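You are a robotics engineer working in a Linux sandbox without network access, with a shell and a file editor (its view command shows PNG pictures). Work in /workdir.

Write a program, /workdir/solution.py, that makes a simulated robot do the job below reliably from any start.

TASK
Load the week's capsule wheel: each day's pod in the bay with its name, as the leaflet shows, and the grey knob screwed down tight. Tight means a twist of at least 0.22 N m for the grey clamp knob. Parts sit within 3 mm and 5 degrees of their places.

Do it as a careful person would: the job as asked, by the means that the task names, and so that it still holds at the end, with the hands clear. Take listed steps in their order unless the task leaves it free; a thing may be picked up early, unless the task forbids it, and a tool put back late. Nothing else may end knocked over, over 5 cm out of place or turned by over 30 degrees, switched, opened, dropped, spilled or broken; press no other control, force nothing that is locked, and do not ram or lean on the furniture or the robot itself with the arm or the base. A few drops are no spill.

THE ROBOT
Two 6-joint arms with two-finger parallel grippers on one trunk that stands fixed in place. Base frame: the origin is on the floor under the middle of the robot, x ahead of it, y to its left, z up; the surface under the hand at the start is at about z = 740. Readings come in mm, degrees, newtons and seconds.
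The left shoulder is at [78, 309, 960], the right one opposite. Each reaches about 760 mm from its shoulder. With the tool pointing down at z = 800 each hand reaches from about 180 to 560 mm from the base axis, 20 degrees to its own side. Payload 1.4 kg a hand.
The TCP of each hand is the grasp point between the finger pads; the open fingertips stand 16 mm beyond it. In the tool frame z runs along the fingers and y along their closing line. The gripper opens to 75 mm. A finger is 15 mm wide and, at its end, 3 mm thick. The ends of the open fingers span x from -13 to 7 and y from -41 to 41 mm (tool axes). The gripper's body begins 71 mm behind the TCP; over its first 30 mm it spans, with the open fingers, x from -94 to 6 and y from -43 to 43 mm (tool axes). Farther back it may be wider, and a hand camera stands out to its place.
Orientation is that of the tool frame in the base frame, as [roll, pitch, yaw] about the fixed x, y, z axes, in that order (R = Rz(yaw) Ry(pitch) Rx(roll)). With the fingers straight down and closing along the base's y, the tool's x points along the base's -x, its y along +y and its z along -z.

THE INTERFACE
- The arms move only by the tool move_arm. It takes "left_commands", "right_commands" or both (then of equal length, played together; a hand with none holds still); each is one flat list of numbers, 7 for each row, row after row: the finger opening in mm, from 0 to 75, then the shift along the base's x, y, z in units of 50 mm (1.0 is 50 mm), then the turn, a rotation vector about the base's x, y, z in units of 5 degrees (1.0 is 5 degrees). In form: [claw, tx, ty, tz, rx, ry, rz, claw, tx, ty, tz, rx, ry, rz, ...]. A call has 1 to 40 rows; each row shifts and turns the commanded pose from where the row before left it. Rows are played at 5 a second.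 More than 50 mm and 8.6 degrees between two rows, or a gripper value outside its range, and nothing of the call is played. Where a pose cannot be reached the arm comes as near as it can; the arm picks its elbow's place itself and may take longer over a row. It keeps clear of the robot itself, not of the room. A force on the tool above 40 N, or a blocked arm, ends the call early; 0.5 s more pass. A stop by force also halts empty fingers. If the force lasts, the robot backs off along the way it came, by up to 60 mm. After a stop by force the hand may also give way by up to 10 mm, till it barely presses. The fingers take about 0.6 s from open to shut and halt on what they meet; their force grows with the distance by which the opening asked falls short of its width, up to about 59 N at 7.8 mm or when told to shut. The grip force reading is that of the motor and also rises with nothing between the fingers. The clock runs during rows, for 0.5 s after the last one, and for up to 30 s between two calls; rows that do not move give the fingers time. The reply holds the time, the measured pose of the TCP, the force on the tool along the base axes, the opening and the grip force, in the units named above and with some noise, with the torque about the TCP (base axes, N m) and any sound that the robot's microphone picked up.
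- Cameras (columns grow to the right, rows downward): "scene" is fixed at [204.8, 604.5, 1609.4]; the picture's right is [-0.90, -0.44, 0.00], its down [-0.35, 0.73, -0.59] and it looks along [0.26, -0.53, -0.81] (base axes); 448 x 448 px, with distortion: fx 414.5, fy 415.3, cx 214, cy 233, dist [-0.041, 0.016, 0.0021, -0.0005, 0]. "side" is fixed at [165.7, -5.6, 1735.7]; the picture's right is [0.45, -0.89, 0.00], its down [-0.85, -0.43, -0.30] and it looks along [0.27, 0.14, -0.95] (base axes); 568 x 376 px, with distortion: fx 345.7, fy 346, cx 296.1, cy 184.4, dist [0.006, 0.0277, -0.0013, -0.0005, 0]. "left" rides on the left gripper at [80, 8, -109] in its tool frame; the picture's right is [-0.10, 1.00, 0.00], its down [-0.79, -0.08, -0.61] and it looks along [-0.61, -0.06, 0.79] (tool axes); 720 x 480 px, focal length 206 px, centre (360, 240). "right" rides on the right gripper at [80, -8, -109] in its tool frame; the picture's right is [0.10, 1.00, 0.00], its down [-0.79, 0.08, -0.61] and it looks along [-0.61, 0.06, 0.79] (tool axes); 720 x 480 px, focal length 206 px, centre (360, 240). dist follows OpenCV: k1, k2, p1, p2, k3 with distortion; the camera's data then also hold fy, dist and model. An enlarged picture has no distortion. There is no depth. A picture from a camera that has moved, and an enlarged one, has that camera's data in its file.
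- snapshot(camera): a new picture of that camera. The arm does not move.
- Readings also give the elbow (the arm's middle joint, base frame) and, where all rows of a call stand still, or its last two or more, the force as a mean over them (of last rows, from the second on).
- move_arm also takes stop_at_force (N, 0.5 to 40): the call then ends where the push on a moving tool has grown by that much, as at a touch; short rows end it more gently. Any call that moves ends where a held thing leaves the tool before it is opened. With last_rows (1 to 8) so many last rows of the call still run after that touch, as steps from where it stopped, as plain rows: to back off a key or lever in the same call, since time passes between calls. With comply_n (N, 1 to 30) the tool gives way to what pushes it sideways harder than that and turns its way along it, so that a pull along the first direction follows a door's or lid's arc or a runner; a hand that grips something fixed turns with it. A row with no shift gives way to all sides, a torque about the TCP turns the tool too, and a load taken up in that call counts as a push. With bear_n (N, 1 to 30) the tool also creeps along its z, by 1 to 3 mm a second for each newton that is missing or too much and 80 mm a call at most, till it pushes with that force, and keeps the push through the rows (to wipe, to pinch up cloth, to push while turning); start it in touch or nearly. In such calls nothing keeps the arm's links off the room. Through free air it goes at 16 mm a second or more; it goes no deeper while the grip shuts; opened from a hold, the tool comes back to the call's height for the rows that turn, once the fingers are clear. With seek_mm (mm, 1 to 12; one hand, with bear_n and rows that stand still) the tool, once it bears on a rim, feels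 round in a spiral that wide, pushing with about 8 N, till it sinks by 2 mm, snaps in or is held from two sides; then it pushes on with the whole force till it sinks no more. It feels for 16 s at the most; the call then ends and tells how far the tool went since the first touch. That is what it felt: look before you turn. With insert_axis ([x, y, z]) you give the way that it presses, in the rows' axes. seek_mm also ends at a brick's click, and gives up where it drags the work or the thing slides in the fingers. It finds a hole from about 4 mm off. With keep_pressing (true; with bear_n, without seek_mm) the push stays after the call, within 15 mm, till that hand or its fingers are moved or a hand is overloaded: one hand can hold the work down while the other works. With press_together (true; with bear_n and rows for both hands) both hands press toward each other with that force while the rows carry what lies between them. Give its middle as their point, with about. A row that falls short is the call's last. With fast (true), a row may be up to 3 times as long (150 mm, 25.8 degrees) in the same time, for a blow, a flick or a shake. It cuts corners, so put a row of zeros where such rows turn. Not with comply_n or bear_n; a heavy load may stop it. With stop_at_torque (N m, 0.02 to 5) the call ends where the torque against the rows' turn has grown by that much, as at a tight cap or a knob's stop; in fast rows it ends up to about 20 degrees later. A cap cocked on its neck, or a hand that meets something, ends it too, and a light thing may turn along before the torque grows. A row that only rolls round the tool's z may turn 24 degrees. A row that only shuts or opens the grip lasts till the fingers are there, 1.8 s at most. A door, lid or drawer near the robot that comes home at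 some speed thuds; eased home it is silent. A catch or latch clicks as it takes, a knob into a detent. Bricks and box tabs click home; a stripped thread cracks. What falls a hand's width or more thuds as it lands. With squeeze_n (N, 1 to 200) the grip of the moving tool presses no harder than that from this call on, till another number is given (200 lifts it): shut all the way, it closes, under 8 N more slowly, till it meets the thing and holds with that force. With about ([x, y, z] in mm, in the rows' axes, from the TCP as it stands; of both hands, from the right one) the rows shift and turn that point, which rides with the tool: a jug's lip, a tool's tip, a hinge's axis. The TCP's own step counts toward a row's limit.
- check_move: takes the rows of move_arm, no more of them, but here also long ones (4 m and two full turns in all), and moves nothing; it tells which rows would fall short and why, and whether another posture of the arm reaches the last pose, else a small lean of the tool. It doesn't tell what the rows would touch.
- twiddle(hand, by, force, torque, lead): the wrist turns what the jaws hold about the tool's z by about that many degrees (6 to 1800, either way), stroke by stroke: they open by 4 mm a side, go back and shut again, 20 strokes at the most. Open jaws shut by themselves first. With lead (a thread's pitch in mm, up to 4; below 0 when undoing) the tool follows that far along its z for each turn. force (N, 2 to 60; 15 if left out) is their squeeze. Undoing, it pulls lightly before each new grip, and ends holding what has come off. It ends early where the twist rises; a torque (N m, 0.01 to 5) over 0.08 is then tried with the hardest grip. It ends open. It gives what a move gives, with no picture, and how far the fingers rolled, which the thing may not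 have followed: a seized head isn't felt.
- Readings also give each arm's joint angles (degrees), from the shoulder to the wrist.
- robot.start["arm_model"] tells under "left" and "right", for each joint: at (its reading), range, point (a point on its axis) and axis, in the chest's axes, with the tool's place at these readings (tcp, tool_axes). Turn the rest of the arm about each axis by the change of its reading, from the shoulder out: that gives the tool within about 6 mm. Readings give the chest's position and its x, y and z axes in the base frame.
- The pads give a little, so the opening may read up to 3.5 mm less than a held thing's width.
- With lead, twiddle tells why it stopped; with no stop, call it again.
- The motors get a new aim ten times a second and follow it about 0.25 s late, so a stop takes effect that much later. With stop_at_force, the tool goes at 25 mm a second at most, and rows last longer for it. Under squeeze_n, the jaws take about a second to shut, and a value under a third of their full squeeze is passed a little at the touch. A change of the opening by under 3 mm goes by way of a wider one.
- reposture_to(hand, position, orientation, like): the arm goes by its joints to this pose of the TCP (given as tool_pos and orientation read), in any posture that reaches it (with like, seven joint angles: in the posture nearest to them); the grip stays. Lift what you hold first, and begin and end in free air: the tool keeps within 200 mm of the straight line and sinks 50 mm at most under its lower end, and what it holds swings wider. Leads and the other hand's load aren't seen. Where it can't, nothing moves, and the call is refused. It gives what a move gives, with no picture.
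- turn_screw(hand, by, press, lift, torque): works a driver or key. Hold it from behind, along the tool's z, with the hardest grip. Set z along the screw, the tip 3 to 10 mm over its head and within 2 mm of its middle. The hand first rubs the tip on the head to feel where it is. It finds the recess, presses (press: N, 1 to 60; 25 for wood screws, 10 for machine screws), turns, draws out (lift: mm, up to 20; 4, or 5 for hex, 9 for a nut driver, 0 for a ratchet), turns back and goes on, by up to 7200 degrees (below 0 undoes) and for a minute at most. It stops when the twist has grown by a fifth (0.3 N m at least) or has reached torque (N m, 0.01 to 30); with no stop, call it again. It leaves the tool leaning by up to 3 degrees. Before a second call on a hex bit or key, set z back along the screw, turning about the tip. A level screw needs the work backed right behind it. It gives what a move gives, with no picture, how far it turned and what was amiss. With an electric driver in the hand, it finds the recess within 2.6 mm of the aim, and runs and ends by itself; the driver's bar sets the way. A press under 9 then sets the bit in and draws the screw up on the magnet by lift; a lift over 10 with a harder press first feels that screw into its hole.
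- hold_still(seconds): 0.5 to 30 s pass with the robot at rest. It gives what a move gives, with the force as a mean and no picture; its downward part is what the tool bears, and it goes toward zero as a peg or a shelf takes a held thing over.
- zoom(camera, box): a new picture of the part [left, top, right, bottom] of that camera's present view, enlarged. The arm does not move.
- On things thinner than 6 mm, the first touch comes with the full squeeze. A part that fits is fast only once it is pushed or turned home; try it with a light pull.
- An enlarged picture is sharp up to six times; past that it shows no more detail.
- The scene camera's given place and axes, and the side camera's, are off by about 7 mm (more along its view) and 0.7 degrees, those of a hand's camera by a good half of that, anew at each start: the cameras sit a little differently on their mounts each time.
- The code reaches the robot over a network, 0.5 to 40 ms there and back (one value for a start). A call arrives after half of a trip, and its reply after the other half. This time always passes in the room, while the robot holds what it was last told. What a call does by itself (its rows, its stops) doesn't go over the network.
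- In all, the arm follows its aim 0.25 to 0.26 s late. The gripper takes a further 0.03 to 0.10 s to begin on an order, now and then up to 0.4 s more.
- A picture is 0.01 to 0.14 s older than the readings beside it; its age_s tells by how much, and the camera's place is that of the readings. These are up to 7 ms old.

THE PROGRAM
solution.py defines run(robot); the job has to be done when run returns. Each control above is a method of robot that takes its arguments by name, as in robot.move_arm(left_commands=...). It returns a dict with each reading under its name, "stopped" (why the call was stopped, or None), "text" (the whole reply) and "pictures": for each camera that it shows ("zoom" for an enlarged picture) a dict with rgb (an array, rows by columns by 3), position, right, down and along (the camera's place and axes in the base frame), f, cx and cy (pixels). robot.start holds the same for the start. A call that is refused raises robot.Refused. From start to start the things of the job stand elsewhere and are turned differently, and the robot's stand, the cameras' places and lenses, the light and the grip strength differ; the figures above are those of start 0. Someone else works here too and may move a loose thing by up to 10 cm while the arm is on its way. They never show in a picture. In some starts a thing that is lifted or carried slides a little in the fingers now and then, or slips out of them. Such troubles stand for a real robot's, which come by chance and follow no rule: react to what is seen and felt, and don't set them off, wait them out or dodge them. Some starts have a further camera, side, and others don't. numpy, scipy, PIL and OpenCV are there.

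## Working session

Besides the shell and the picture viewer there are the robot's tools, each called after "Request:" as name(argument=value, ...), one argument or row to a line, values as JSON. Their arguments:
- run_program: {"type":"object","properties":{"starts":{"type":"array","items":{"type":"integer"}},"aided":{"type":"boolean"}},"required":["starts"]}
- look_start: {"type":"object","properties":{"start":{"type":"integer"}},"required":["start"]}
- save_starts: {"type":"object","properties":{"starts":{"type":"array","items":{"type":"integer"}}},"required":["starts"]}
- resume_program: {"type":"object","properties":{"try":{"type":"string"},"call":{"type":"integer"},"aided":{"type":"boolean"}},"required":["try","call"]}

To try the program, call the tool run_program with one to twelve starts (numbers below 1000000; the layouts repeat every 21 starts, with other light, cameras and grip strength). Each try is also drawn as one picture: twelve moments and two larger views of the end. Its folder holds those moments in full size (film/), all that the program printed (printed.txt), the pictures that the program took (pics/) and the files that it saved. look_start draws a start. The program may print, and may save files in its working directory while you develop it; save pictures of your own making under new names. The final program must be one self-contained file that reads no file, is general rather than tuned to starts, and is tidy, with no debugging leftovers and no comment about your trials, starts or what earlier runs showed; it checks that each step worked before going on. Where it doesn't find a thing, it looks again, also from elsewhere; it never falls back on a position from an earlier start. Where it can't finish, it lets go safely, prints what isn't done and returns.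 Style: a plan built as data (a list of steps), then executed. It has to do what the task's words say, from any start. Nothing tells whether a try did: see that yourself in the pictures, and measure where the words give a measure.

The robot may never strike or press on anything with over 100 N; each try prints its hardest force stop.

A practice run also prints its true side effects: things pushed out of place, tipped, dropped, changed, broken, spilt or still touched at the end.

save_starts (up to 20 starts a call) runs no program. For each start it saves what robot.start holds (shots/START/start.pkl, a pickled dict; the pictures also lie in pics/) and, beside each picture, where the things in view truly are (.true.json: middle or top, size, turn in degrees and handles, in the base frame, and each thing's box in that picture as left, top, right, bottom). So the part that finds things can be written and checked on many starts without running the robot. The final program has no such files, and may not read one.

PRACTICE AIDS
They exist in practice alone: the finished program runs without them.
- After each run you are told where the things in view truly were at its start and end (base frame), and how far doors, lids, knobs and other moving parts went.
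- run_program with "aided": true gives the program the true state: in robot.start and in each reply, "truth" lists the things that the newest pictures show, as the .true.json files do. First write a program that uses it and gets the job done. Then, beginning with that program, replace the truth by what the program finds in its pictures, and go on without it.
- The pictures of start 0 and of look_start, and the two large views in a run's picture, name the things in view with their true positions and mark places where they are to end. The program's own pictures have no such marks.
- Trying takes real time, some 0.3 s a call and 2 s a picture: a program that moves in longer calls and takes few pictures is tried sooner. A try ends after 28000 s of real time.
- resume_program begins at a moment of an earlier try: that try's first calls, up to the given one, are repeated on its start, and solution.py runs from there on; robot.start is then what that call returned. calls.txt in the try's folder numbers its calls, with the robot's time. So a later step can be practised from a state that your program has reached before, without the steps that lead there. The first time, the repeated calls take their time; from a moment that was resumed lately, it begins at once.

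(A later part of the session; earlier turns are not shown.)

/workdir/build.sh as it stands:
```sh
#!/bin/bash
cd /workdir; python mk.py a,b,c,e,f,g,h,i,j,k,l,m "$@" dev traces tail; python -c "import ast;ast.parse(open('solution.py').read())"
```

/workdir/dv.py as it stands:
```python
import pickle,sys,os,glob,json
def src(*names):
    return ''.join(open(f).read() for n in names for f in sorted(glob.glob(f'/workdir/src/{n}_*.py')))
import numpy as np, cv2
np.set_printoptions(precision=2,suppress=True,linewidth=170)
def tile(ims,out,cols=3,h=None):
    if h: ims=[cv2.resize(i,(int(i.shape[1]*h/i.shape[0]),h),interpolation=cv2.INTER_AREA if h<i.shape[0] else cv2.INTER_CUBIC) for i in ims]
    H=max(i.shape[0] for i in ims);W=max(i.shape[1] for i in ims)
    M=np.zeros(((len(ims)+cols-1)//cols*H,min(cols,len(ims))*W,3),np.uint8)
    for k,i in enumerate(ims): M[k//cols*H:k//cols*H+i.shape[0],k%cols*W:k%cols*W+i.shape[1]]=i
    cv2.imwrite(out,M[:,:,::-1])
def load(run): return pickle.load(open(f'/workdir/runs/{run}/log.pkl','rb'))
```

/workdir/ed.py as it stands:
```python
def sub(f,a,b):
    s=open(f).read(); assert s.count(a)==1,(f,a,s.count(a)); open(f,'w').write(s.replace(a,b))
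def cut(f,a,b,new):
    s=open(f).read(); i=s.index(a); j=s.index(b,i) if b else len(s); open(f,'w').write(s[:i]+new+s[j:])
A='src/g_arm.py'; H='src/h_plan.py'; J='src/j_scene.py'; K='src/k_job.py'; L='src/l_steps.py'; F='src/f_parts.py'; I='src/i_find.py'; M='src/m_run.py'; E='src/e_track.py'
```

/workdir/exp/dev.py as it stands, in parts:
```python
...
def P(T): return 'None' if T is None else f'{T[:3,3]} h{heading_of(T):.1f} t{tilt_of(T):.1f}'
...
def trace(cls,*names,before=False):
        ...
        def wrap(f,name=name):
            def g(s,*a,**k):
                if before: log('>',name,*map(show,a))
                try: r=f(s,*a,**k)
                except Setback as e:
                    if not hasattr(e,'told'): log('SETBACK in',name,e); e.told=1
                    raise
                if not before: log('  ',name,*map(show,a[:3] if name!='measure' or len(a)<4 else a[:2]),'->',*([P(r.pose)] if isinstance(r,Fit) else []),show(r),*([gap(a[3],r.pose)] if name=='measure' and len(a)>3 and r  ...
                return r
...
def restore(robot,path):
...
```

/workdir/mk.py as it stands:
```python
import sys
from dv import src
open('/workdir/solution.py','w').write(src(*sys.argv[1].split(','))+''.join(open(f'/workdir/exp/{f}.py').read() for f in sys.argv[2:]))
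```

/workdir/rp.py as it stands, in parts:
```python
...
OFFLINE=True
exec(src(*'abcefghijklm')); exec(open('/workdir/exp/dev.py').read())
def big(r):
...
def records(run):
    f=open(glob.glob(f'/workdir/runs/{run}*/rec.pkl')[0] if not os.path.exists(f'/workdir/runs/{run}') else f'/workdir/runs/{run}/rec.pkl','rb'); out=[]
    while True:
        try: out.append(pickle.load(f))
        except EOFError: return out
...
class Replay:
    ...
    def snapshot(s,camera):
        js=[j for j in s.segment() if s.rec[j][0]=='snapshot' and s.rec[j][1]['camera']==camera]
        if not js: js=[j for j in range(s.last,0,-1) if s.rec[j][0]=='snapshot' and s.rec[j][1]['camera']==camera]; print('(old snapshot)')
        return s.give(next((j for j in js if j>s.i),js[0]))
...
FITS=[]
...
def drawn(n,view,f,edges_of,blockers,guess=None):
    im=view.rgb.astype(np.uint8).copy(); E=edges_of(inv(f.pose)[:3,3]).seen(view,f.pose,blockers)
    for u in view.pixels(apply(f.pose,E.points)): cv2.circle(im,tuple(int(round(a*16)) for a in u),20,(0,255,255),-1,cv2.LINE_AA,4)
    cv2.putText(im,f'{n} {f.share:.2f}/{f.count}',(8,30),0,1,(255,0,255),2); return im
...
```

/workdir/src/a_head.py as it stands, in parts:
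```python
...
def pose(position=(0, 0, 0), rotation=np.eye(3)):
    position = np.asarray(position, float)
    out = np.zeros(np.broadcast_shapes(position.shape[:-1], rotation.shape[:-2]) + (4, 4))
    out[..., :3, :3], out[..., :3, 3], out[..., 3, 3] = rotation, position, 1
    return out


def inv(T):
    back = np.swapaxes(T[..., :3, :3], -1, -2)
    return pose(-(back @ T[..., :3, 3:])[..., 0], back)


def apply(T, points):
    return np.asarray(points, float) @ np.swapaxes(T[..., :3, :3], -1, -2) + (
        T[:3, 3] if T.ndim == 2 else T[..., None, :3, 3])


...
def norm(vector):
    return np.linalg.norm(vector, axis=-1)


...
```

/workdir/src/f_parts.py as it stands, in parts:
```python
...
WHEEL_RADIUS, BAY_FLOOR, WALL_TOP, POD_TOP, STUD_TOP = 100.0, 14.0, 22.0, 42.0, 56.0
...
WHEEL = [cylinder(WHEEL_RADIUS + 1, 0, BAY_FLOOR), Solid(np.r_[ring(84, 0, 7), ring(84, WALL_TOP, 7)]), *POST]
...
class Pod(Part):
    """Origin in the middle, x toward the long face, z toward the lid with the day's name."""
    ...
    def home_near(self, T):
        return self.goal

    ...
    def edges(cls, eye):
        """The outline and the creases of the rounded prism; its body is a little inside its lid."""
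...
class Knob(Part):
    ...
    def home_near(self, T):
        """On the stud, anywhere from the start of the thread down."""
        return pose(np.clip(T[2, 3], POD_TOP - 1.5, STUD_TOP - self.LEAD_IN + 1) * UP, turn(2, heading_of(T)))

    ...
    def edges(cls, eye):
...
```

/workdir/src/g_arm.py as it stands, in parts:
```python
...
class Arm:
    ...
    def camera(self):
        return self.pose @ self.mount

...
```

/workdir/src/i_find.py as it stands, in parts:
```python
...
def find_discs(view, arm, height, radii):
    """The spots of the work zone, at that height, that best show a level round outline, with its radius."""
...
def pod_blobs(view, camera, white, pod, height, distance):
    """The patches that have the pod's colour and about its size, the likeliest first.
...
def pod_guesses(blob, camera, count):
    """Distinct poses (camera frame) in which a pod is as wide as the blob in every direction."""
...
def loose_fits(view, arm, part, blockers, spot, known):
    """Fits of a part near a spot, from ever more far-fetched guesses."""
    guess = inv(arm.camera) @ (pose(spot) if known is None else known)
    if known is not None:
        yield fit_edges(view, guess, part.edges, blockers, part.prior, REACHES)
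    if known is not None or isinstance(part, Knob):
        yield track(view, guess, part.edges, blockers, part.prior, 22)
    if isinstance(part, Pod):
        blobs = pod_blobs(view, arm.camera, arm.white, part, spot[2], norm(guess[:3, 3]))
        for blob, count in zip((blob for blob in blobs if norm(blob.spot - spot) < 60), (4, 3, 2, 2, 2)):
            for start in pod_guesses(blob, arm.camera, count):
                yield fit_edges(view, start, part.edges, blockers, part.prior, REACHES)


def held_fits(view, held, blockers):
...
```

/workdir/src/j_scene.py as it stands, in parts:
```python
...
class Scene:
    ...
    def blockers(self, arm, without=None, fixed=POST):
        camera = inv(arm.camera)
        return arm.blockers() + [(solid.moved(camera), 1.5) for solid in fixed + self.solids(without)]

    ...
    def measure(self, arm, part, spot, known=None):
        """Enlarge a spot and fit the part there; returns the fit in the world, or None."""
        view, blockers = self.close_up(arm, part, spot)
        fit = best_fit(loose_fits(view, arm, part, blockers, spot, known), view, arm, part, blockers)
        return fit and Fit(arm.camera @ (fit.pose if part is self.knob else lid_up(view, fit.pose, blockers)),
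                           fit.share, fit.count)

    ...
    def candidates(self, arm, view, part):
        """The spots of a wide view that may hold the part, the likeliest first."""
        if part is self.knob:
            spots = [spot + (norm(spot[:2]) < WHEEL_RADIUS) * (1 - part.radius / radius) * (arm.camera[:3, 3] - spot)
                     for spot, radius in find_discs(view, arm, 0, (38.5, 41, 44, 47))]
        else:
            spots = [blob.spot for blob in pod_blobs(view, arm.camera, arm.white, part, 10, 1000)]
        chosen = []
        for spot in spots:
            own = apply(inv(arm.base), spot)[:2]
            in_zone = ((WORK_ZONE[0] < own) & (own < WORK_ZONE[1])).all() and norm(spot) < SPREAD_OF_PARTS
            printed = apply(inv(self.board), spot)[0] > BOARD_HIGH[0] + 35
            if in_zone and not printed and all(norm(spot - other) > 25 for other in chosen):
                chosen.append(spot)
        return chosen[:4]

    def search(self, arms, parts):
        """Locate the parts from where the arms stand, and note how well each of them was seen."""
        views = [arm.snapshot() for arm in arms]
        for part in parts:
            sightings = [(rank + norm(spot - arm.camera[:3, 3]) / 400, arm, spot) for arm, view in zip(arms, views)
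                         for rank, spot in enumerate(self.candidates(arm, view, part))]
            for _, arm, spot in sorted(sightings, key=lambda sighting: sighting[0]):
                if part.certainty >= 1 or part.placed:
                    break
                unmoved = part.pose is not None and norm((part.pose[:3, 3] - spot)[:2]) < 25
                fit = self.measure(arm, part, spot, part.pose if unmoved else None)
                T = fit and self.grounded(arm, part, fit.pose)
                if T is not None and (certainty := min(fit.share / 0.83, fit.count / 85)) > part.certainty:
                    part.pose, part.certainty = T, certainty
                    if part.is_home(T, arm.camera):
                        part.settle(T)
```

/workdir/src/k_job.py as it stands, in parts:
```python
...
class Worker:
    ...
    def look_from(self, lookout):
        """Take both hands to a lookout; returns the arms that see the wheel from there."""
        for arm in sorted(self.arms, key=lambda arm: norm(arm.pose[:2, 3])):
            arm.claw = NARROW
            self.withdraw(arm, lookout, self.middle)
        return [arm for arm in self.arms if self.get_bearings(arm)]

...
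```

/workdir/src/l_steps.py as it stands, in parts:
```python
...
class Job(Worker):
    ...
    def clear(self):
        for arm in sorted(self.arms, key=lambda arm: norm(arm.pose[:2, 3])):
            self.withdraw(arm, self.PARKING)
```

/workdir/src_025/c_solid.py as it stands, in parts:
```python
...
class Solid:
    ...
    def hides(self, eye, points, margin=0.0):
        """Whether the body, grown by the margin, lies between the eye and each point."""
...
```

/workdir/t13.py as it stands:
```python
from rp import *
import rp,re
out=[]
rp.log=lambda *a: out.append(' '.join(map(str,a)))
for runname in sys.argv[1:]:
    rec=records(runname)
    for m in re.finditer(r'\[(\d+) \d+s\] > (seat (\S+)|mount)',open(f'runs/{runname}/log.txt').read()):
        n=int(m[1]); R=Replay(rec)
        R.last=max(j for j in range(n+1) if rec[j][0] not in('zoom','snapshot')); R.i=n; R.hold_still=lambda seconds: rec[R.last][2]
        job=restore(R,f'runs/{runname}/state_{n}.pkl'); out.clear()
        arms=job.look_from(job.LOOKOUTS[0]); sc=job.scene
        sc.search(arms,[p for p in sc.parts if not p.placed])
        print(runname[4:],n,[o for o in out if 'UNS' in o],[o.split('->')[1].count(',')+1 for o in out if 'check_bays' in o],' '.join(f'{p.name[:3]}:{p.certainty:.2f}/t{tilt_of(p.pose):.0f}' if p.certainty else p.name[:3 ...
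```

```bash
cd /workdir; python - <<'EOF'
from ed import *
sub('exp/dev.py',"if name=='measure' and len(a)>3 and r is not None else","if name=='measure' and len(a)>3 and a[3] is not None and r is not None else")
EOF
timeout 560 python t13.py 025_start0 025_start10 025_start12 025_start6 2>&1 | grep -v "made-up\|old snap" | cut -c1-220; cat /tmp/plan.txt
```

```text
start0 20 [] [1, 1] Mon:1.19/t1 Tue:1.18/t1 Wed:1.17/t1 Thu:1.19/t0 Fri:1.20/t1 Sat:1.02/t3 Sun:1.18/t15 cla:1.05/t0 9
start0 72 [] [1, 1] Mon:1.19/t0 Tue:1.20/t1 Wed:1.19/t1 Thu:1.17/t0 Fri:1.20/t0 Sat:1.18/t0 Sun:1.15/t14 cla:1.04/t0 10
start0 114 [] [1, 1] Tue:1.19/t0 Wed:1.16/t1 Thu:1.19/t0 Fri:1.19/t1 Sat:1.00/t4 Sun:1.17/t15 cla:1.03/t0 7
start0 154 [] [2, 2] Wed:1.15/t1 Thu:1.19/t0 Fri:1.20/t1 Sat:1.02/t4 Sun:1.15/t15 cla:1.02/t0 6
start0 221 [] [2, 3] Thu:1.19/t0 Fri:1.19/t1 Sat:1.03/t4 Sun:1.18/t15 cla:1.01/t0 5
start0 286 [] [3, 4] Fri:1.20/t1 Sat:1.01/t3 Sun:1.18/t15 cla:1.02/t0 4
start0 347 [] [4, 5] Sat:1.02/t4 Sun:1.16/t15 cla:1.01/t0 3
start0 382 [] [5, 6] Sun:1.16/t14 cla:1.01/t0 2
start0 418 [] [5, 6] cla:1.01/t0 1
start10 20 [] [1, 1] Mon:1.13/t0 Tue:1.18/t2 Wed:1.19/t1 Thu:1.18/t1 Fri:1.18/t17 Sat:1.12/t2 Sun:1.17/t14 cla:1.10/t0 10
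start10 109 [] [1, 1] Mon:1.19/t1 Tue:1.18/t1 Wed:1.04/t1 Thu:1.19/t0 Fri:1.17/t18 Sat:1.19/t2 Sun:1.16/t14 cla:1.00/t1 10
start10 153 [] [1, 1] Tue:1.15/t2 Wed:1.11/t1 Thu:1.19/t1 Fri:1.18/t17 Sat:1.10/t2 Sun:1.16/t14 cla:1.10/t0 10
start10 195 [] [2, 2] Wed:1.19/t1 Thu:1.18/t1 Fri:1.18/t17 Sat:1.14/t2 Sun:1.16/t14 cla:1.08/t0 8
start10 263 [] [2, 3] Thu:1.18/t1 Fri:1.17/t17 Sat:1.09/t2 Sun:1.16/t14 cla:1.09/t0 7
start10 326 [] [3, 3] Fri:1.18/t17 Sat:1.09/t2 Sun:1.16/t14 cla:1.01/t1 5
start10 359 [] [3, 4] Sat:1.09/t3 Sun:1.16/t14 cla:1.07/t0 5
start10 421 [] [4, 5] Sun:1.16/t14 cla:1.07/t0 3
start10 461 [] [5, 4] Tue:NONE cla:1.00/t1 2
start10 488 [] [5, 5] Tue:NONE cla:1.00/t1 2
start10 513 [] [] Tue:NONE cla:NONE 0
start10 551 [] [] Tue:NONE cla:NONE 0
start10 602 [] [5, 4] Tue:NONE cla:1.09/t0 3
start10 659 [] [4, 4] Mon:0.53/t2 Tue:NONE cla:1.10/t0 5
start10 702 [] [] Mon:NONE Tue:NONE cla:NONE 0
start10 728 [] [] Mon:NONE Tue:NONE cla:NONE 0
start10 750 [] [5, 5] Tue:0.33/t2 cla:1.04/t0 3
start12 20 [] [1, 1] Mon:1.17/t1 Tue:1.16/t0 Wed:1.18/t1 Thu:1.19/t18 Fri:1.20/t1 Sat:1.20/t1 Sun:1.16/t0 cla:1.13/t0 8
start12 56 [] [1, 1] Tue:1.17/t0 Wed:1.18/t0 Thu:1.19/t18 Fri:1.19/t0 Sat:1.20/t1 Sun:1.15/t0 cla:1.11/t0 7
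start12 86 [] [1, 1] Tue:1.16/t1 Wed:1.18/t1 Thu:1.20/t18 Fri:1.20/t1 Sat:1.18/t0 Sun:1.16/t1 cla:1.07/t0 7
start12 153 [] [2, 2] Wed:1.17/t0 Thu:1.17/t18 Fri:1.19/t0 Sat:1.20/t1 Sun:1.19/t1 cla:1.12/t0 7
start12 198 [] [2, 2] Wed:1.19/t0 Thu:1.20/t18 Fri:1.20/t1 Sat:1.19/t0 Sun:1.18/t1 cla:1.09/t0 6
start12 237 [] [2, 2] Wed:1.17/t0 Thu:1.19/t18 Fri:1.20/t0 Sat:1.19/t1 Sun:1.20/t1 cla:1.08/t0 8
start12 294 [] [2, 3] Thu:1.18/t18 Fri:1.20/t0 Sat:1.19/t1 Sun:1.04/t0 cla:1.13/t0 5
start12 361 [] [3, 3] Fri:1.19/t0 Sat:1.18/t1 Sun:1.01/t0 cla:1.11/t0 4
start12 426 [] [4, 4] Sat:1.20/t1 Sun:1.02/t0 cla:1.10/t0 3
start12 545 [] [4, 5] Sun:1.16/t0 cla:1.11/t0 2
start12 600 [] [5, 5] cla:1.13/t0 1
start6 20 [] [1, 1] Mon:1.16/t1 Tue:1.17/t1 Wed:1.18/t1 Thu:1.20/t1 Fri:1.19/t0 Sat:1.18/t18 Sun:1.19/t13 cla:1.11/t0 9
start6 62 [] [1, 1] Tue:1.17/t1 Wed:1.19/t1 Thu:1.20/t0 Fri:1.19/t0 Sat:1.17/t18 Sun:1.19/t13 cla:1.09/t0 7
start6 98 [] [2, 2] Wed:1.20/t1 Thu:1.20/t1 Fri:1.19/t0 Sat:1.18/t18 Sun:1.19/t13 cla:1.12/t0 6
start6 160 [] [2, 3] Thu:1.20/t0 Fri:1.18/t0 Sat:1.19/t18 Sun:1.19/t13 cla:1.10/t0 5
start6 222 [] [3, 3] Fri:1.19/t0 Sat:1.18/t18 Sun:1.19/t13 cla:1.11/t0 4
Traceback (most recent call last):
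  File "/workdir/t13.py", line 11, in <module>
    arms=job.look_from(job.LOOKOUTS[0]); sc=job.scene
  File "<string>", line 1354, in look_from
  File "<string>", line 1343, in withdraw
  File "<string>", line 38, in g
  File "<string>", line 1336, in travel
  File "<string>", line 768, in stop_check
rp.Setback: the hand fell short
0 [550 110] Mon:r57/0>l40/0r24v37 Tue:l40/15r39v52 Wed:r40/0>l40/15r33v52 Thu:l40/25r13v62 Fri:r57/40>l40/5lean12r8v34 Sat:l40/20r10v57 Sun:l40/10r19v47 cla:l30/15r15v52 2
3 [550  60] Mon:l40/10r7v26 Tue:l57/30>l40/5r20v41 Wed:r57/0>l40/15r18v51 Thu:l40/30r17v66 Fri:r40/40r8v78 Sat:l40/0>l40/30r15v66 Sun:r57/45>l40/15r17v51 cla:l30/20r17v56 2
8 [550 110] Mon:r40/0>l40/0r24v35 Tue:l40/0>l40/0r21v35 Wed:l57/50>l40/15r33v50 Thu:l40/25r13v60 Fri:r40/45>l40/5lean12r8v30 Sat:l40/0>l40/25r27v60 Sun:r40/0>l40/10r19v45 cla:l30/20r41v55 2
9 [550 210] Mon:l40/20r22v16 Tue:l57/0>l40/0r26v36 Wed:r40/25>l40/10r28v46 Thu:l40/40>l40/20r13v56 Fri:l40/20lean6r17v57 Sat:l40/15r30v51 Sun:r40/5>l40/5r29v41 cla:l30/20r45v56 2
14 [500  10] Mon:r40/0>l40/0r18v36 Tue:l40/0r25v36 Wed:r40/0>l40/10r20v46 Thu:l40/0>l40/20r12v56 Fri:r40/30r40v67 Sat:l40/25lean3r18v61 Sun:r40/5r26v42 cla:l30/20r40v56 2
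15 [500 110] Mon:l40/0r34v35 Tue:l40/0r33v35 Wed:r40/0>l40/0r15v35 Thu:l40/0>l40/10r16v45 Fri:r57/50>l40/0lean3r11v35 Sat:l40/30>l40/10r19v45 Sun:r40/5>l40/5r31v40 cla:l30/5r21v40 2
16 [500 110] Mon:l40/5r38v41 Tue:l40/0r33v36 Wed:r40/35>l40/0r15v36 Thu:l40/20r42v56 Fri:r57/0>l40/0lean3r11v36 Sat:l40/0>l40/10r19v46 Sun:r40/0>l40/5r31v41 cla:l30/25r57v61 2
17 [550 160] Mon:l40/25r4v62 Tue:l40/0r24v37 Wed:l40/25r63v62 Thu:l40/20lean3r19v57 Fri:r57/35>l40/5lean9r16v33 Sat:l40/0>l40/15r13v52 Sun:l40/5r18v42 cla:l30/35r57v72 2
18 [500  60] Mon:r57/0>r40/15r16v54 Tue:l40/0r30v37 Wed:r40/30>l40/5r20v42 Thu:l40/15r15v52 Fri:l40/15lean9r18v52 Sat:l40/20r25v57 Sun:l57/0>l40/5r15v42 cla:l30/30r65v67 2
20 [500 110] Mon:r57/15>l40/0r34v36 Tue:l40/5r28v31 Wed:r40/0>l40/0r15v36 Thu:l40/0>l40/10r16v46 Fri:r40/5>l40/0lean3r11v36 Sat:l40/30>l40/10r19v46 Sun:r40/0>l40/5r31v41 cla:l30/40r67v76 10
6 [500 160] Mon:l40/0r14v37 Tue:l40/0r36v37 Wed:l57/30>l40/0r22v37 Thu:l40/30>l40/5r15v42 Fri:l40/10r15v47 Sat:l40/0>l40/5r22v42 Sun:l40/10r45v47 cla:l30/20r53v57 2
```

```bash
cd /workdir; cat t22.py; grep -nE "UNSEAT|SETB|> seat|> insp" runs/025_start10/log.txt | sed -n 1,40p | cut -c1-150; cat > t24.py <<'EOF'
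from rp import *
import rp
runname,n=sys.argv[1],int(sys.argv[2])
rec=records(runname); R=Replay(rec)
R.last=max(j for j in range(n+1) if rec[j][0] not in('zoom','snapshot')); R.i=n; R.hold_still=lambda seconds: rec[R.last][2]
job=restore(R,f'runs/{runname}/state_{n}.pkl'); sc=job.scene
arms=job.look_from(job.LOOKOUTS[0])
p=sc.parts[int(sys.argv[3])]
ims=[]
for a in arms:
    v=a.snapshot(); print(a.side,sc.candidates(a,v,p),[(b.spot,round(b.misfit,2)) for b in pod_blobs(v,a.camera,a.white,p,10,1000)][:6]); ims.append(v.rgb.astype(np.uint8))
FITS.clear(); sc.search(arms,[p]); print(p.certainty,[(e[0],round(e[2].share,2),e[2].count) for e in FITS])
best={}
for e in FITS:
    if e[0] not in best or e[2].merit>best[e[0]][2].merit: best[e[0]]=e
tile(ims+[drawn(*e) for e in best.values()],'v/a.png',2,480)
EOF
python t24.py 025_start10 461 1 | cut -c1-400
```

```text
from rp import *
import rp
runname,n,method=sys.argv[1],int(sys.argv[2]),sys.argv[3]; ns=eval(sys.argv[4])
rec=records(runname); R=Replay(rec,max(ns)+1)
R.last=max(j for j in range(n+1) if rec[j][0] not in('zoom','snapshot')); R.i=n; R.hold_still=lambda seconds: rec[R.last][2]
job=restore(R,f'runs/{runname}/state_{n}.pkl')
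rp.log=lambda *a:None
keep=[]
_f=rp.fit_edges
def fe(*x):
    f=_f(*x); e=rp.FITS[-1]
    if e[0] in ns: keep.append(drawn(*e)); print(e[0],show(f))
    return f
rp.fit_edges=fe
_b=rp.pod_blobs
def pb(view,camera,white,pod,height):
    r=_b(view,camera,white,pod,height)
    if NOW[0] in ns:
        print('white',white,[(b.spot.round(),round(b.misfit,2)) for b in r]); sm=cv2.GaussianBlur(view.rgb,(0,0),.8)
        keep.append(np.repeat(np.uint8(sum(60*tinted(pod,sm,white,s) for s in(.8,1,1.2,1.45)))[...,None],3,2))
    return r
rp.pod_blobs=pb
try: exec(method)
except (End,Setback) as e: print('ended',e)
tile(keep,'v/a.png',4,280)
38:[20 40s] > seat Mon
130:[101 121s] SETBACK in fit_in the Monday pod does not go in
139:[109 138s] > seat Mon
195:[153 183s] > seat Tue
249:[195 224s] > seat Wed
335:[263 298s] > seat Thu
415:[326 371s] > seat Fri
460:[359 411s] > seat Sat
540:[421 486s] > seat Sun
551:[425 494s] UNSEATED Tuesday pod
593:[461 532s] > seat Tue
636:[488 569s] SETBACK in pick the Tuesday pod is not where it was
638:[488 569s] > seat Tue
682:[513 628s] SETBACK in pick the Tuesday pod is not where it was
684:[513 628s] > seat Tue
736:[551 666s] SETBACK in pick the Tuesday pod is not where it was
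738:[551 666s] > seat Tue
804:[600 724s] SETBACK in pick the fingers did not close on the Tuesday pod
806:[602 726s] > seat Tue
844:[628 742s] UNSEATED Monday pod
878:[659 749s] SETBACK in survey the Tuesday pod is nowhere to be seen
880:[659 749s] > seat Mon
937:[701 791s] SETBACK in pick the Monday pod is not where it was
939:[702 793s] > seat Mon
973:[727 825s] SETBACK in pick the Monday pod is not where it was
975:[728 828s] > seat Mon
1005:[750 842s] > seat Tue
1061:[792 864s] SETBACK in survey the Tuesday pod is nowhere to be seen
[462 536s]    trim [-0.5 -0.2 -1.7 -0.1  0.5 -0.1]
[462 536s]    travel left [-192.8  184.3  288. ] h-179.9 t153.0 -> None 
[463 540s]    trim [-0.8 -0.6  0.9 -0.1  0.   0. ]
[463 540s]    travel right [-181.  -191.4  288. ] h177.2 t153.0 -> None 
[464 0s]    learn left fit0.85/182 [-0.3  0.3  0.1  0.   0.1 -0. ]
[464 0s]    check_bays left  [Mon,Wed,Thu,Fri,Sat,Sun] -> [Mon,Wed,Thu,Sat,Sun] 
[465 0s]    learn right fit0.83/162 [-0.2 -0.3 -0.1 -0.   0.1 -0. ]
[465 0s]    check_bays right  [Mon,Wed,Thu,Fri,Sat,Sun] -> [Mon,Wed,Fri,Sun] 
left [array([-17.5,  38.2,  10. ])] [(array([-17.5,  38.2,  10. ]), np.float64(0.1)), (array([   0.5, -565.3,   10. ]), np.float64(0.48)), (array([-21.3,  41.7,  10. ]), np.float64(0.55)), (array([  -0. , -566.2,   10. ]), np.float64(0.86))]
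right [] [(array([   0.2, -581.9,   10. ]), np.float64(0.5)), (array([-148.1, -637.2,   10. ]), np.float64(0.51)), (array([-145.6, -640.4,   10. ]), np.float64(0.61)), (array([1080.,  237.,   10.]), np.float64(0.86)), (array([-126.1, -680.5,   10. ]), np.float64(1.07)), (array([  -0.6, -584. ,   10. ]), np.float64(1.13))]
[468 0s]    measure left Tue -> None fit1.00/17
[468 0s]    search [left,right] [Tue] -> None 
0.0 [(468, 0.0, 0), (468, 0.0, 0), (468, 0.0, 0), (468, np.float64(1.0), np.int64(17)), (468, 0.0, 0), (468, np.float64(0.63), np.int64(19)), (468, np.float64(1.0), np.int64(15)), (468, 0.0, 0), (468, 0.0, 0)]
```

View /workdir/v/a.png

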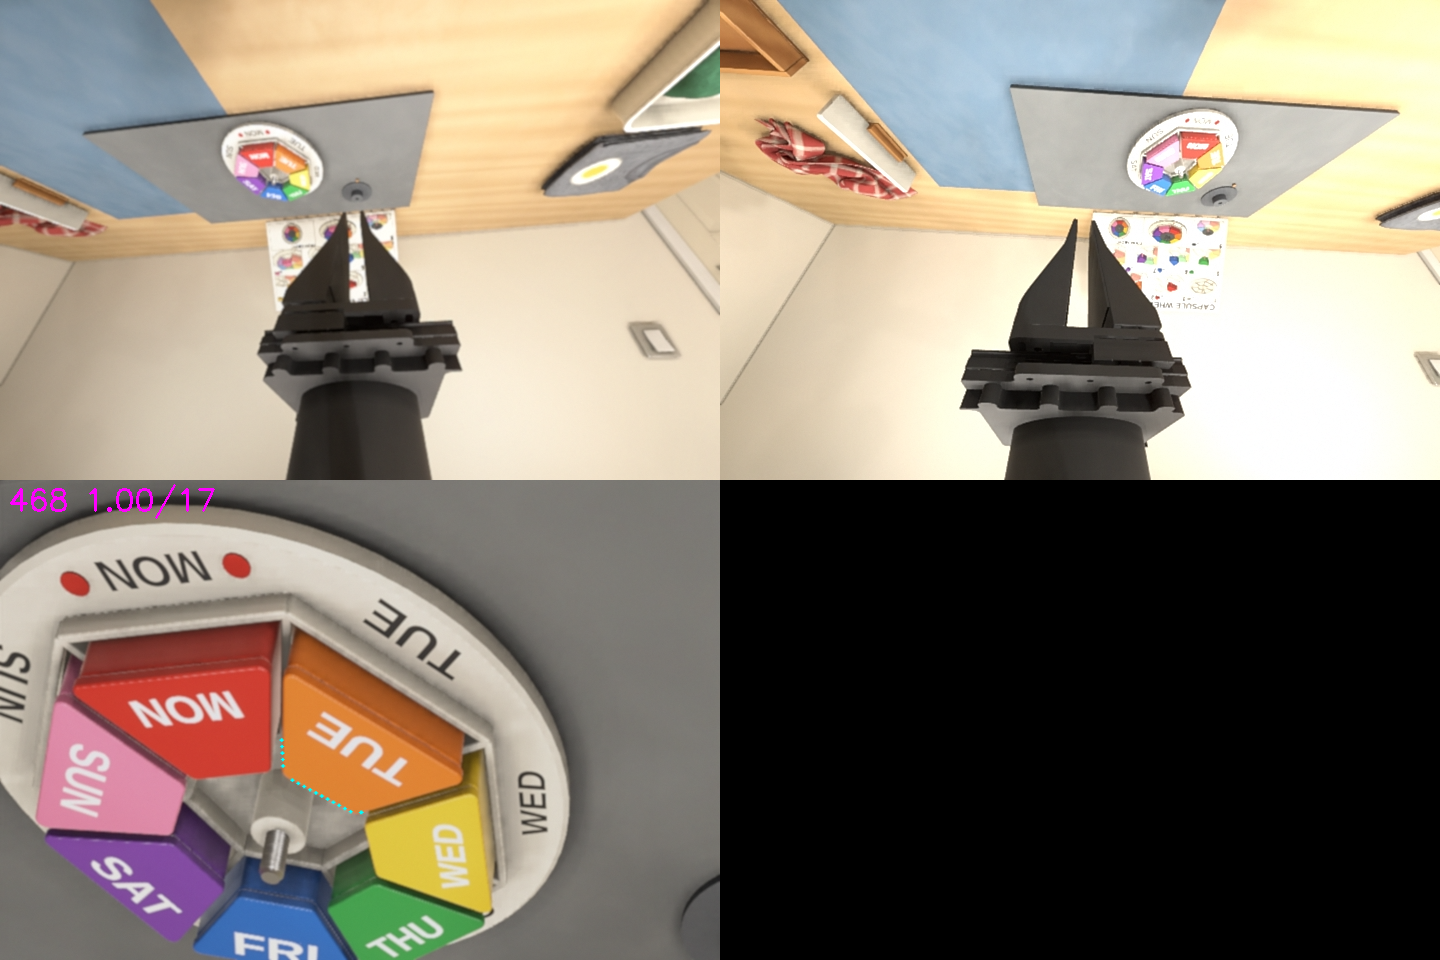

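```bash
cd /workdir; cat >> t24.py <<'EOF'
for q in sc.parts: print(q.name,q.placed,P(q.pose))
a=arms[0]; g=inv(a.camera)@p.goal; e=Pod.edges(inv(g)[:3,3]); pts=apply(g,e.points)
print(len(pts),[int(s.hides(np.zeros(3),pts,m).sum()) for s,m in sc.blockers(a,p,WHEEL)])
EOF
python t24.py 025_start10 461 1 | tail -9 | cut -c1-200; sed -n 540,600p runs/025_start10/log.txt | cut -c1-150 | grep -vE "trim|travel"
```

```text
Monday pod True [-52.   0.  28.] h180.0 t0.0
Tuesday pod False [  -9.8 -571.9   14.1] h118.6 t43.3
Wednesday pod True [11.6 50.7 28. ] h77.1 t0.0
Thursday pod True [46.9 22.6 28. ] h25.7 t0.0
Friday pod True [ 46.9 -22.6  28. ] h-25.7 t0.0
Saturday pod True [ 11.6 -50.7  28. ] h-77.1 t0.0
Sunday pod True [-32.4 -40.7  28. ] h-128.6 t0.0
clamp knob False [118.  163.5  -0.3] h-0.0 t0.3
119 [0, 0, 0, 0, 0, 29, 37, 0, 0, 0, 0, 0, 0, 0, 0, 0, 0]
[421 486s] > seat Sun
[421 486s] saved
[421 486s] > survey Sun
[424 494s]    learn left fit1.00/196 [-0.3 -0.8 -0.3 -0.   0.1 -0. ]
[424 494s]    check_bays left  -> [Mon,Tue,Thu,Sat] 
[425 494s]    learn right fit0.92/196 [-0.3 -0.3  0.1  0.   0.1 -0.1]
[425 494s]    check_bays right  -> [Mon,Wed,Fri,Sat] 
[425 494s] UNSEATED Tuesday pod
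[428 494s]    measure left Tue [-17.3  39.2  10. ] -> None fit1.00/19
[429 494s]    measure right Tue [-148.5 -636.7   10. ] -> [-190.3 -511.8  103.4] h-148.7 t75.3 fit0.70/42 
[430 494s]    measure right Tue [  -0.2 -581.2   10. ] -> [ -10.9 -570.4   15.4] h118.6 t43.3 fit0.84/83 
[431 494s]    measure left Tue [   1.4 -566.9   10. ] -> [ -11.4 -536.6   23.2] h116.4 t25.1 fit0.81/80 
[432 494s]    measure right Tue [-126.4 -680.2   10. ] -> None fit0.55/47
[433 494s]    measure left Sun [-132.2 -205.7   10. ] -> [-130.5 -213.6   11.3] h103.2 t13.9 fit0.97/116 
[434 494s]    measure left cla [118.8 163.9   0. ] -> [120.9 163.3  -2.6] h-0.0 t0.6 fit0.82/132 
[435 494s]    measure right cla [121.4 165.7   0. ] -> [119.7 165.   -1.7] h-0.0 t0.3 fit0.89/138 
[435 494s]    search [left,right] [Tue,Sun,cla] -> None 
[435 494s]    next_transfer True -> <left Sun w40 slant0 room34 FINAL> 
[435 494s] > pick <left Sun w40 slant0 room34 FINAL>
[438 506s]    learn left fit1.00/107 [-0.4 -1.   0.  -0.1 -0.1 -0.2]
[439 506s]    measure left Sun -> [-129.2 -215.8   10.2] h103.2 t13.7 fit0.96/108 [ 0.6 -0.5  0.3  0.7  0.2  0.1] 
[441 510s]    approach miss [-1.1  0.5  0.3  0.1  0.1 -0.2]
[442 510s]    measure left Sun -> [-128.3 -215.4    9.9] h103.8 t13.6 fit0.96/109 [ 0.8  0.4 -0.3 -0.8  0.2  0.5] 
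[445 513s]    measure left Sun -> [-129.2 -216.1   48.5] h103.0 t13.6 fit0.95/79 [-0.   0.7 -0.1  0.5 -0.3 -0.5] 
[445 513s]    next_transfer True -> <left Sun w40 slant0 room34 FINAL> 
[445 513s] > fit_in [-32.4 -40.7  28. ] h-128.6 t0.0 8.00
[445 513s] saved
[447 519s]    learn left fit0.78/145 [ 0.2  0.8 -0.2 -0.1 -0.   0.1]
[447 519s]    held at [ 2.7 -1.6 38.6  0.  -0.4 -0.3] F [-0.3 -0.4 -0.6]
[448 519s]    measure left Sun -> [-29.2 -42.7  65.7] h-128.6 t0.8 fit0.95/78 [ 0.6 -0.4 -1.  -0.1 -0.5  0.2] 
[450 522s]    approach miss [-1.4  0.5  0.7  0.   0.1 -0. ]
[451 522s]    learn left fit0.78/126 [ 0.2  0.2  0.2 -0.3 -0.   0.1]
[451 522s]    held at [-2.   0.8 12.6  0.   0.1 -0.1] F [ 0.4 -0.2  0.2]
[453 526s]    approach miss [-1.   0.3  0.4  0.1  0.3 -0.3]
[454 526s]    learn left fit0.73/119 [-0.1 -0.2 -0.3 -0.1  0.1  0. ]
[454 526s]    held at [-0.5  0.6 12.2  0.1  0.3 -0.3] F [-1.2  0.4  0.7]
[456 528s]    learn left fit0.73/116 [ 0.1  0.1  0.2 -0.1 -0.   0. ]
[456 528s]    held at [ 0.1  0.6  2.3  0.   0.1 -0.2] F [ 0.4 -0.6  0.9]
[458 529s]    learn left fit0.73/116 [ 0.3 -0.1 -0.1 -0.2 -0.1 -0.1]
[458 529s]    held at [ 0.1  0.6 -0.8 -0.   0.1 -0.2] F [ 1.8 -1.2  2.5]
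[458 529s] > release 4.00
[461 532s]    learn left fit0.81/145 [-0.5 -0.2  0.3  0.   0.1  0. ]
[461 532s]    check_bays left  -> [Mon,Wed,Thu,Sun] 
[461 532s] > seat Tue
[461 532s] saved
[461 532s] > survey Tue
[464 540s]    learn left fit0.85/182 [-0.3  0.3  0.1  0.   0.1 -0. ]
```

```bash
cd /workdir; python - <<'EOF'
from ed import *
sub(J,'''        if part is self.knob:
            spots = [spot + (norm(spot[:2]) < WHEEL_RADIUS) * (1 - part.radius / radius) * (arm.camera[:3, 3] - spot)
                     for spot, radius in find_discs(view, arm, 0, (38.5, 41, 44, 47))]
        else:
            spots = [blob.spot for blob in pod_blobs(view, arm.camera, arm.white, part, 10, 1000)]
        chosen = []
        for spot in spots:
''','''        eye, chosen = arm.camera[:3, 3], []
        if part is self.knob:
            found = [(spot, 1 - part.radius / radius) for spot, radius in find_discs(view, arm, 0, (38.5, 41, 44, 47))]
        else:
            found = [(blob.spot, WALL_TOP / eye[2]) for blob in pod_blobs(view, arm.camera, arm.white, part, 10, 1000)]
        for spot, nearer in found:
            raised = spot + nearer * (eye - spot)
            spot = raised if norm(raised[:2]) < WHEEL_RADIUS else spot
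''')
EOF
python t24.py 025_start10 461 1 | tail -15 | cut -c1-300; python t22.py 025_start12 56 'job.seat(job.scene.pods[1])' '[63]' 2>&1 | tail -5 | cut -c1-200
```

```text
[465 0s]    check_bays right  [Mon,Wed,Thu,Fri,Sat,Sun] -> [Mon,Wed,Fri,Sun] 
left [array([-36.1,  48. ,  31.4])] [(array([-17.5,  38.2,  10. ]), np.float64(0.1)), (array([   0.5, -565.3,   10. ]), np.float64(0.48)), (array([-21.3,  41.7,  10. ]), np.float64(0.55)), (array([  -0. , -566.2,   10. ]), np.float64(0.86))]
right [] [(array([   0.2, -581.9,   10. ]), np.float64(0.5)), (array([-148.1, -637.2,   10. ]), np.float64(0.51)), (array([-145.6, -640.4,   10. ]), np.float64(0.61)), (array([1080.,  237.,   10.]), np.float64(0.86)), (array([-126.1, -680.5,   10. ]), np.float64(1.07)), (array([  -0.6, -584. ,   10.
[468 0s]    measure left Tue -> None fit1.00/15
[468 0s]    search [left,right] [Tue] -> None 
0.0 [(468, 0.0, 0), (468, np.float64(0.63), np.int64(19)), (468, 0.0, 0), (468, np.float64(1.0), np.int64(15)), (468, 0.0, 0), (468, 0.0, 0), (468, 0.0, 0), (468, 0.0, 0), (468, 0.0, 0)]
Monday pod True [-52.   0.  28.] h180.0 t0.0
Tuesday pod False [  -9.8 -571.9   14.1] h118.6 t43.3
Wednesday pod True [11.6 50.7 28. ] h77.1 t0.0
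Thursday pod True [46.9 22.6 28. ] h25.7 t0.0
Friday pod True [ 46.9 -22.6  28. ] h-25.7 t0.0
Saturday pod True [ 11.6 -50.7  28. ] h-77.1 t0.0
Sunday pod True [-32.4 -40.7  28. ] h-128.6 t0.0
clamp knob False [118.  163.5  -0.3] h-0.0 t0.3
119 [0, 0, 0, 0, 0, 29, 37, 0, 0, 0, 0, 0, 0, 0, 0, 0, 0]
  File "<string>", line 1379, in survey
  File "<string>", line 38, in g
  File "<string>", line 1284, in search
  File "<string>", line 1268, in candidates
TypeError: pb() takes 5 positional arguments but 6 were given
```

```bash
cd /workdir; sed -i 's/def pb(view,camera,white,pod,height):/def pb(view,camera,white,pod,*x):/; s/r=_b(view,camera,white,pod,height)/r=_b(view,camera,white,pod,*x)/' t22.py; python - <<'EOF'
from ed import *
sub(I,'''            for start in pod_guesses(blob, arm.camera, count):
''','''            for start in pod_guesses(blob, arm.camera, count):
                if norm(spot[:2]) < WHEEL_RADIUS:  # the walls and other pods may hide part of the blob
                    start[:3, 3] *= min(blob.distance / norm(start[:3, 3]), 1)
''')
EOF
python t24.py 025_start10 461 1 | tail -13 | head -4 | cut -c1-300;  python - <<'EOF'
from ed import *
sub(J,'''                unmoved = part.pose is not None and norm((part.pose[:3, 3] - spot)[:2]) < 25
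                fit = self.measure(arm, part, spot, part.pose if unmoved else None)
''','''                hints = [T for T in (part.pose, part.home_near(pose(spot))) if T is not None and norm((T[:3, 3] - spot)[:2]) < 25]
                fit = self.measure(arm, part, spot, *hints[:1])
''')
EOF
python t24.py 025_start10 461 1 | tail -13 | head -4 | cut -c1-300; python t22.py 025_start12 56 'job.seat(job.scene.pods[1])' '[63]' 2>&1 | tail -5 | cut -c1-200
```

```text
right [] [(array([   0.2, -581.9,   10. ]), np.float64(0.5)), (array([-148.1, -637.2,   10. ]), np.float64(0.51)), (array([-145.6, -640.4,   10. ]), np.float64(0.61)), (array([1080.,  237.,   10.]), np.float64(0.86)), (array([-126.1, -680.5,   10. ]), np.float64(1.07)), (array([  -0.6, -584. ,   10.
[468 0s]    measure left Tue -> [-38.7  41.7  36.5] h123.8 t158.8 fit0.71/84 
[468 0s]    search [left,right] [Tue] -> None 
0.8504606661941886 [(468, np.float64(0.65), np.int64(58)), (468, np.float64(0.57), np.int64(54)), (468, np.float64(0.71), np.int64(84)), (468, np.float64(0.44), np.int64(37)), (468, np.float64(0.65), np.int64(58)), (468, np.float64(0.58), np.int64(55)), (468, np.float64(0.7), np.int64(83)), (468, np
right [] [(array([   0.2, -581.9,   10. ]), np.float64(0.5)), (array([-148.1, -637.2,   10. ]), np.float64(0.51)), (array([-145.6, -640.4,   10. ]), np.float64(0.61)), (array([1080.,  237.,   10.]), np.float64(0.86)), (array([-126.1, -680.5,   10. ]), np.float64(1.07)), (array([  -0.6, -584. ,   10.
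[468 0s]    measure left Tue -> [-34.7  41.9  30.1] h129.6 t2.2 fit0.91/77 [-2.3  1.3  2.1  1.2 -1.9  1. ] 
[468 0s]    search [left,right] [Tue] -> None 
0.9058823529411765 [(468, np.float64(0.91), np.int64(77))]
63 fit0.97/116
white [1. 1. 1.] [(array([1039., -476.,   10.]), np.float64(0.06)), (array([ -60., -318.,   10.]), np.float64(0.16)), (array([ -60., -318.,   10.]), np.float64(0.21)), (array([ -60., -318.,   10.]), n
white [1. 1. 1.] [(array([ -62., -310.,   10.]), np.float64(0.0)), (array([ -62., -310.,   10.]), np.float64(0.05)), (array([1029.,  -54.,   10.]), np.float64(0.11)), (array([ -62., -310.,   10.]), np
ended 
```

```bash
cd /workdir; ./build.sh; rm -rf src_027; cp -r src src_027
```

```text
(no output)
```

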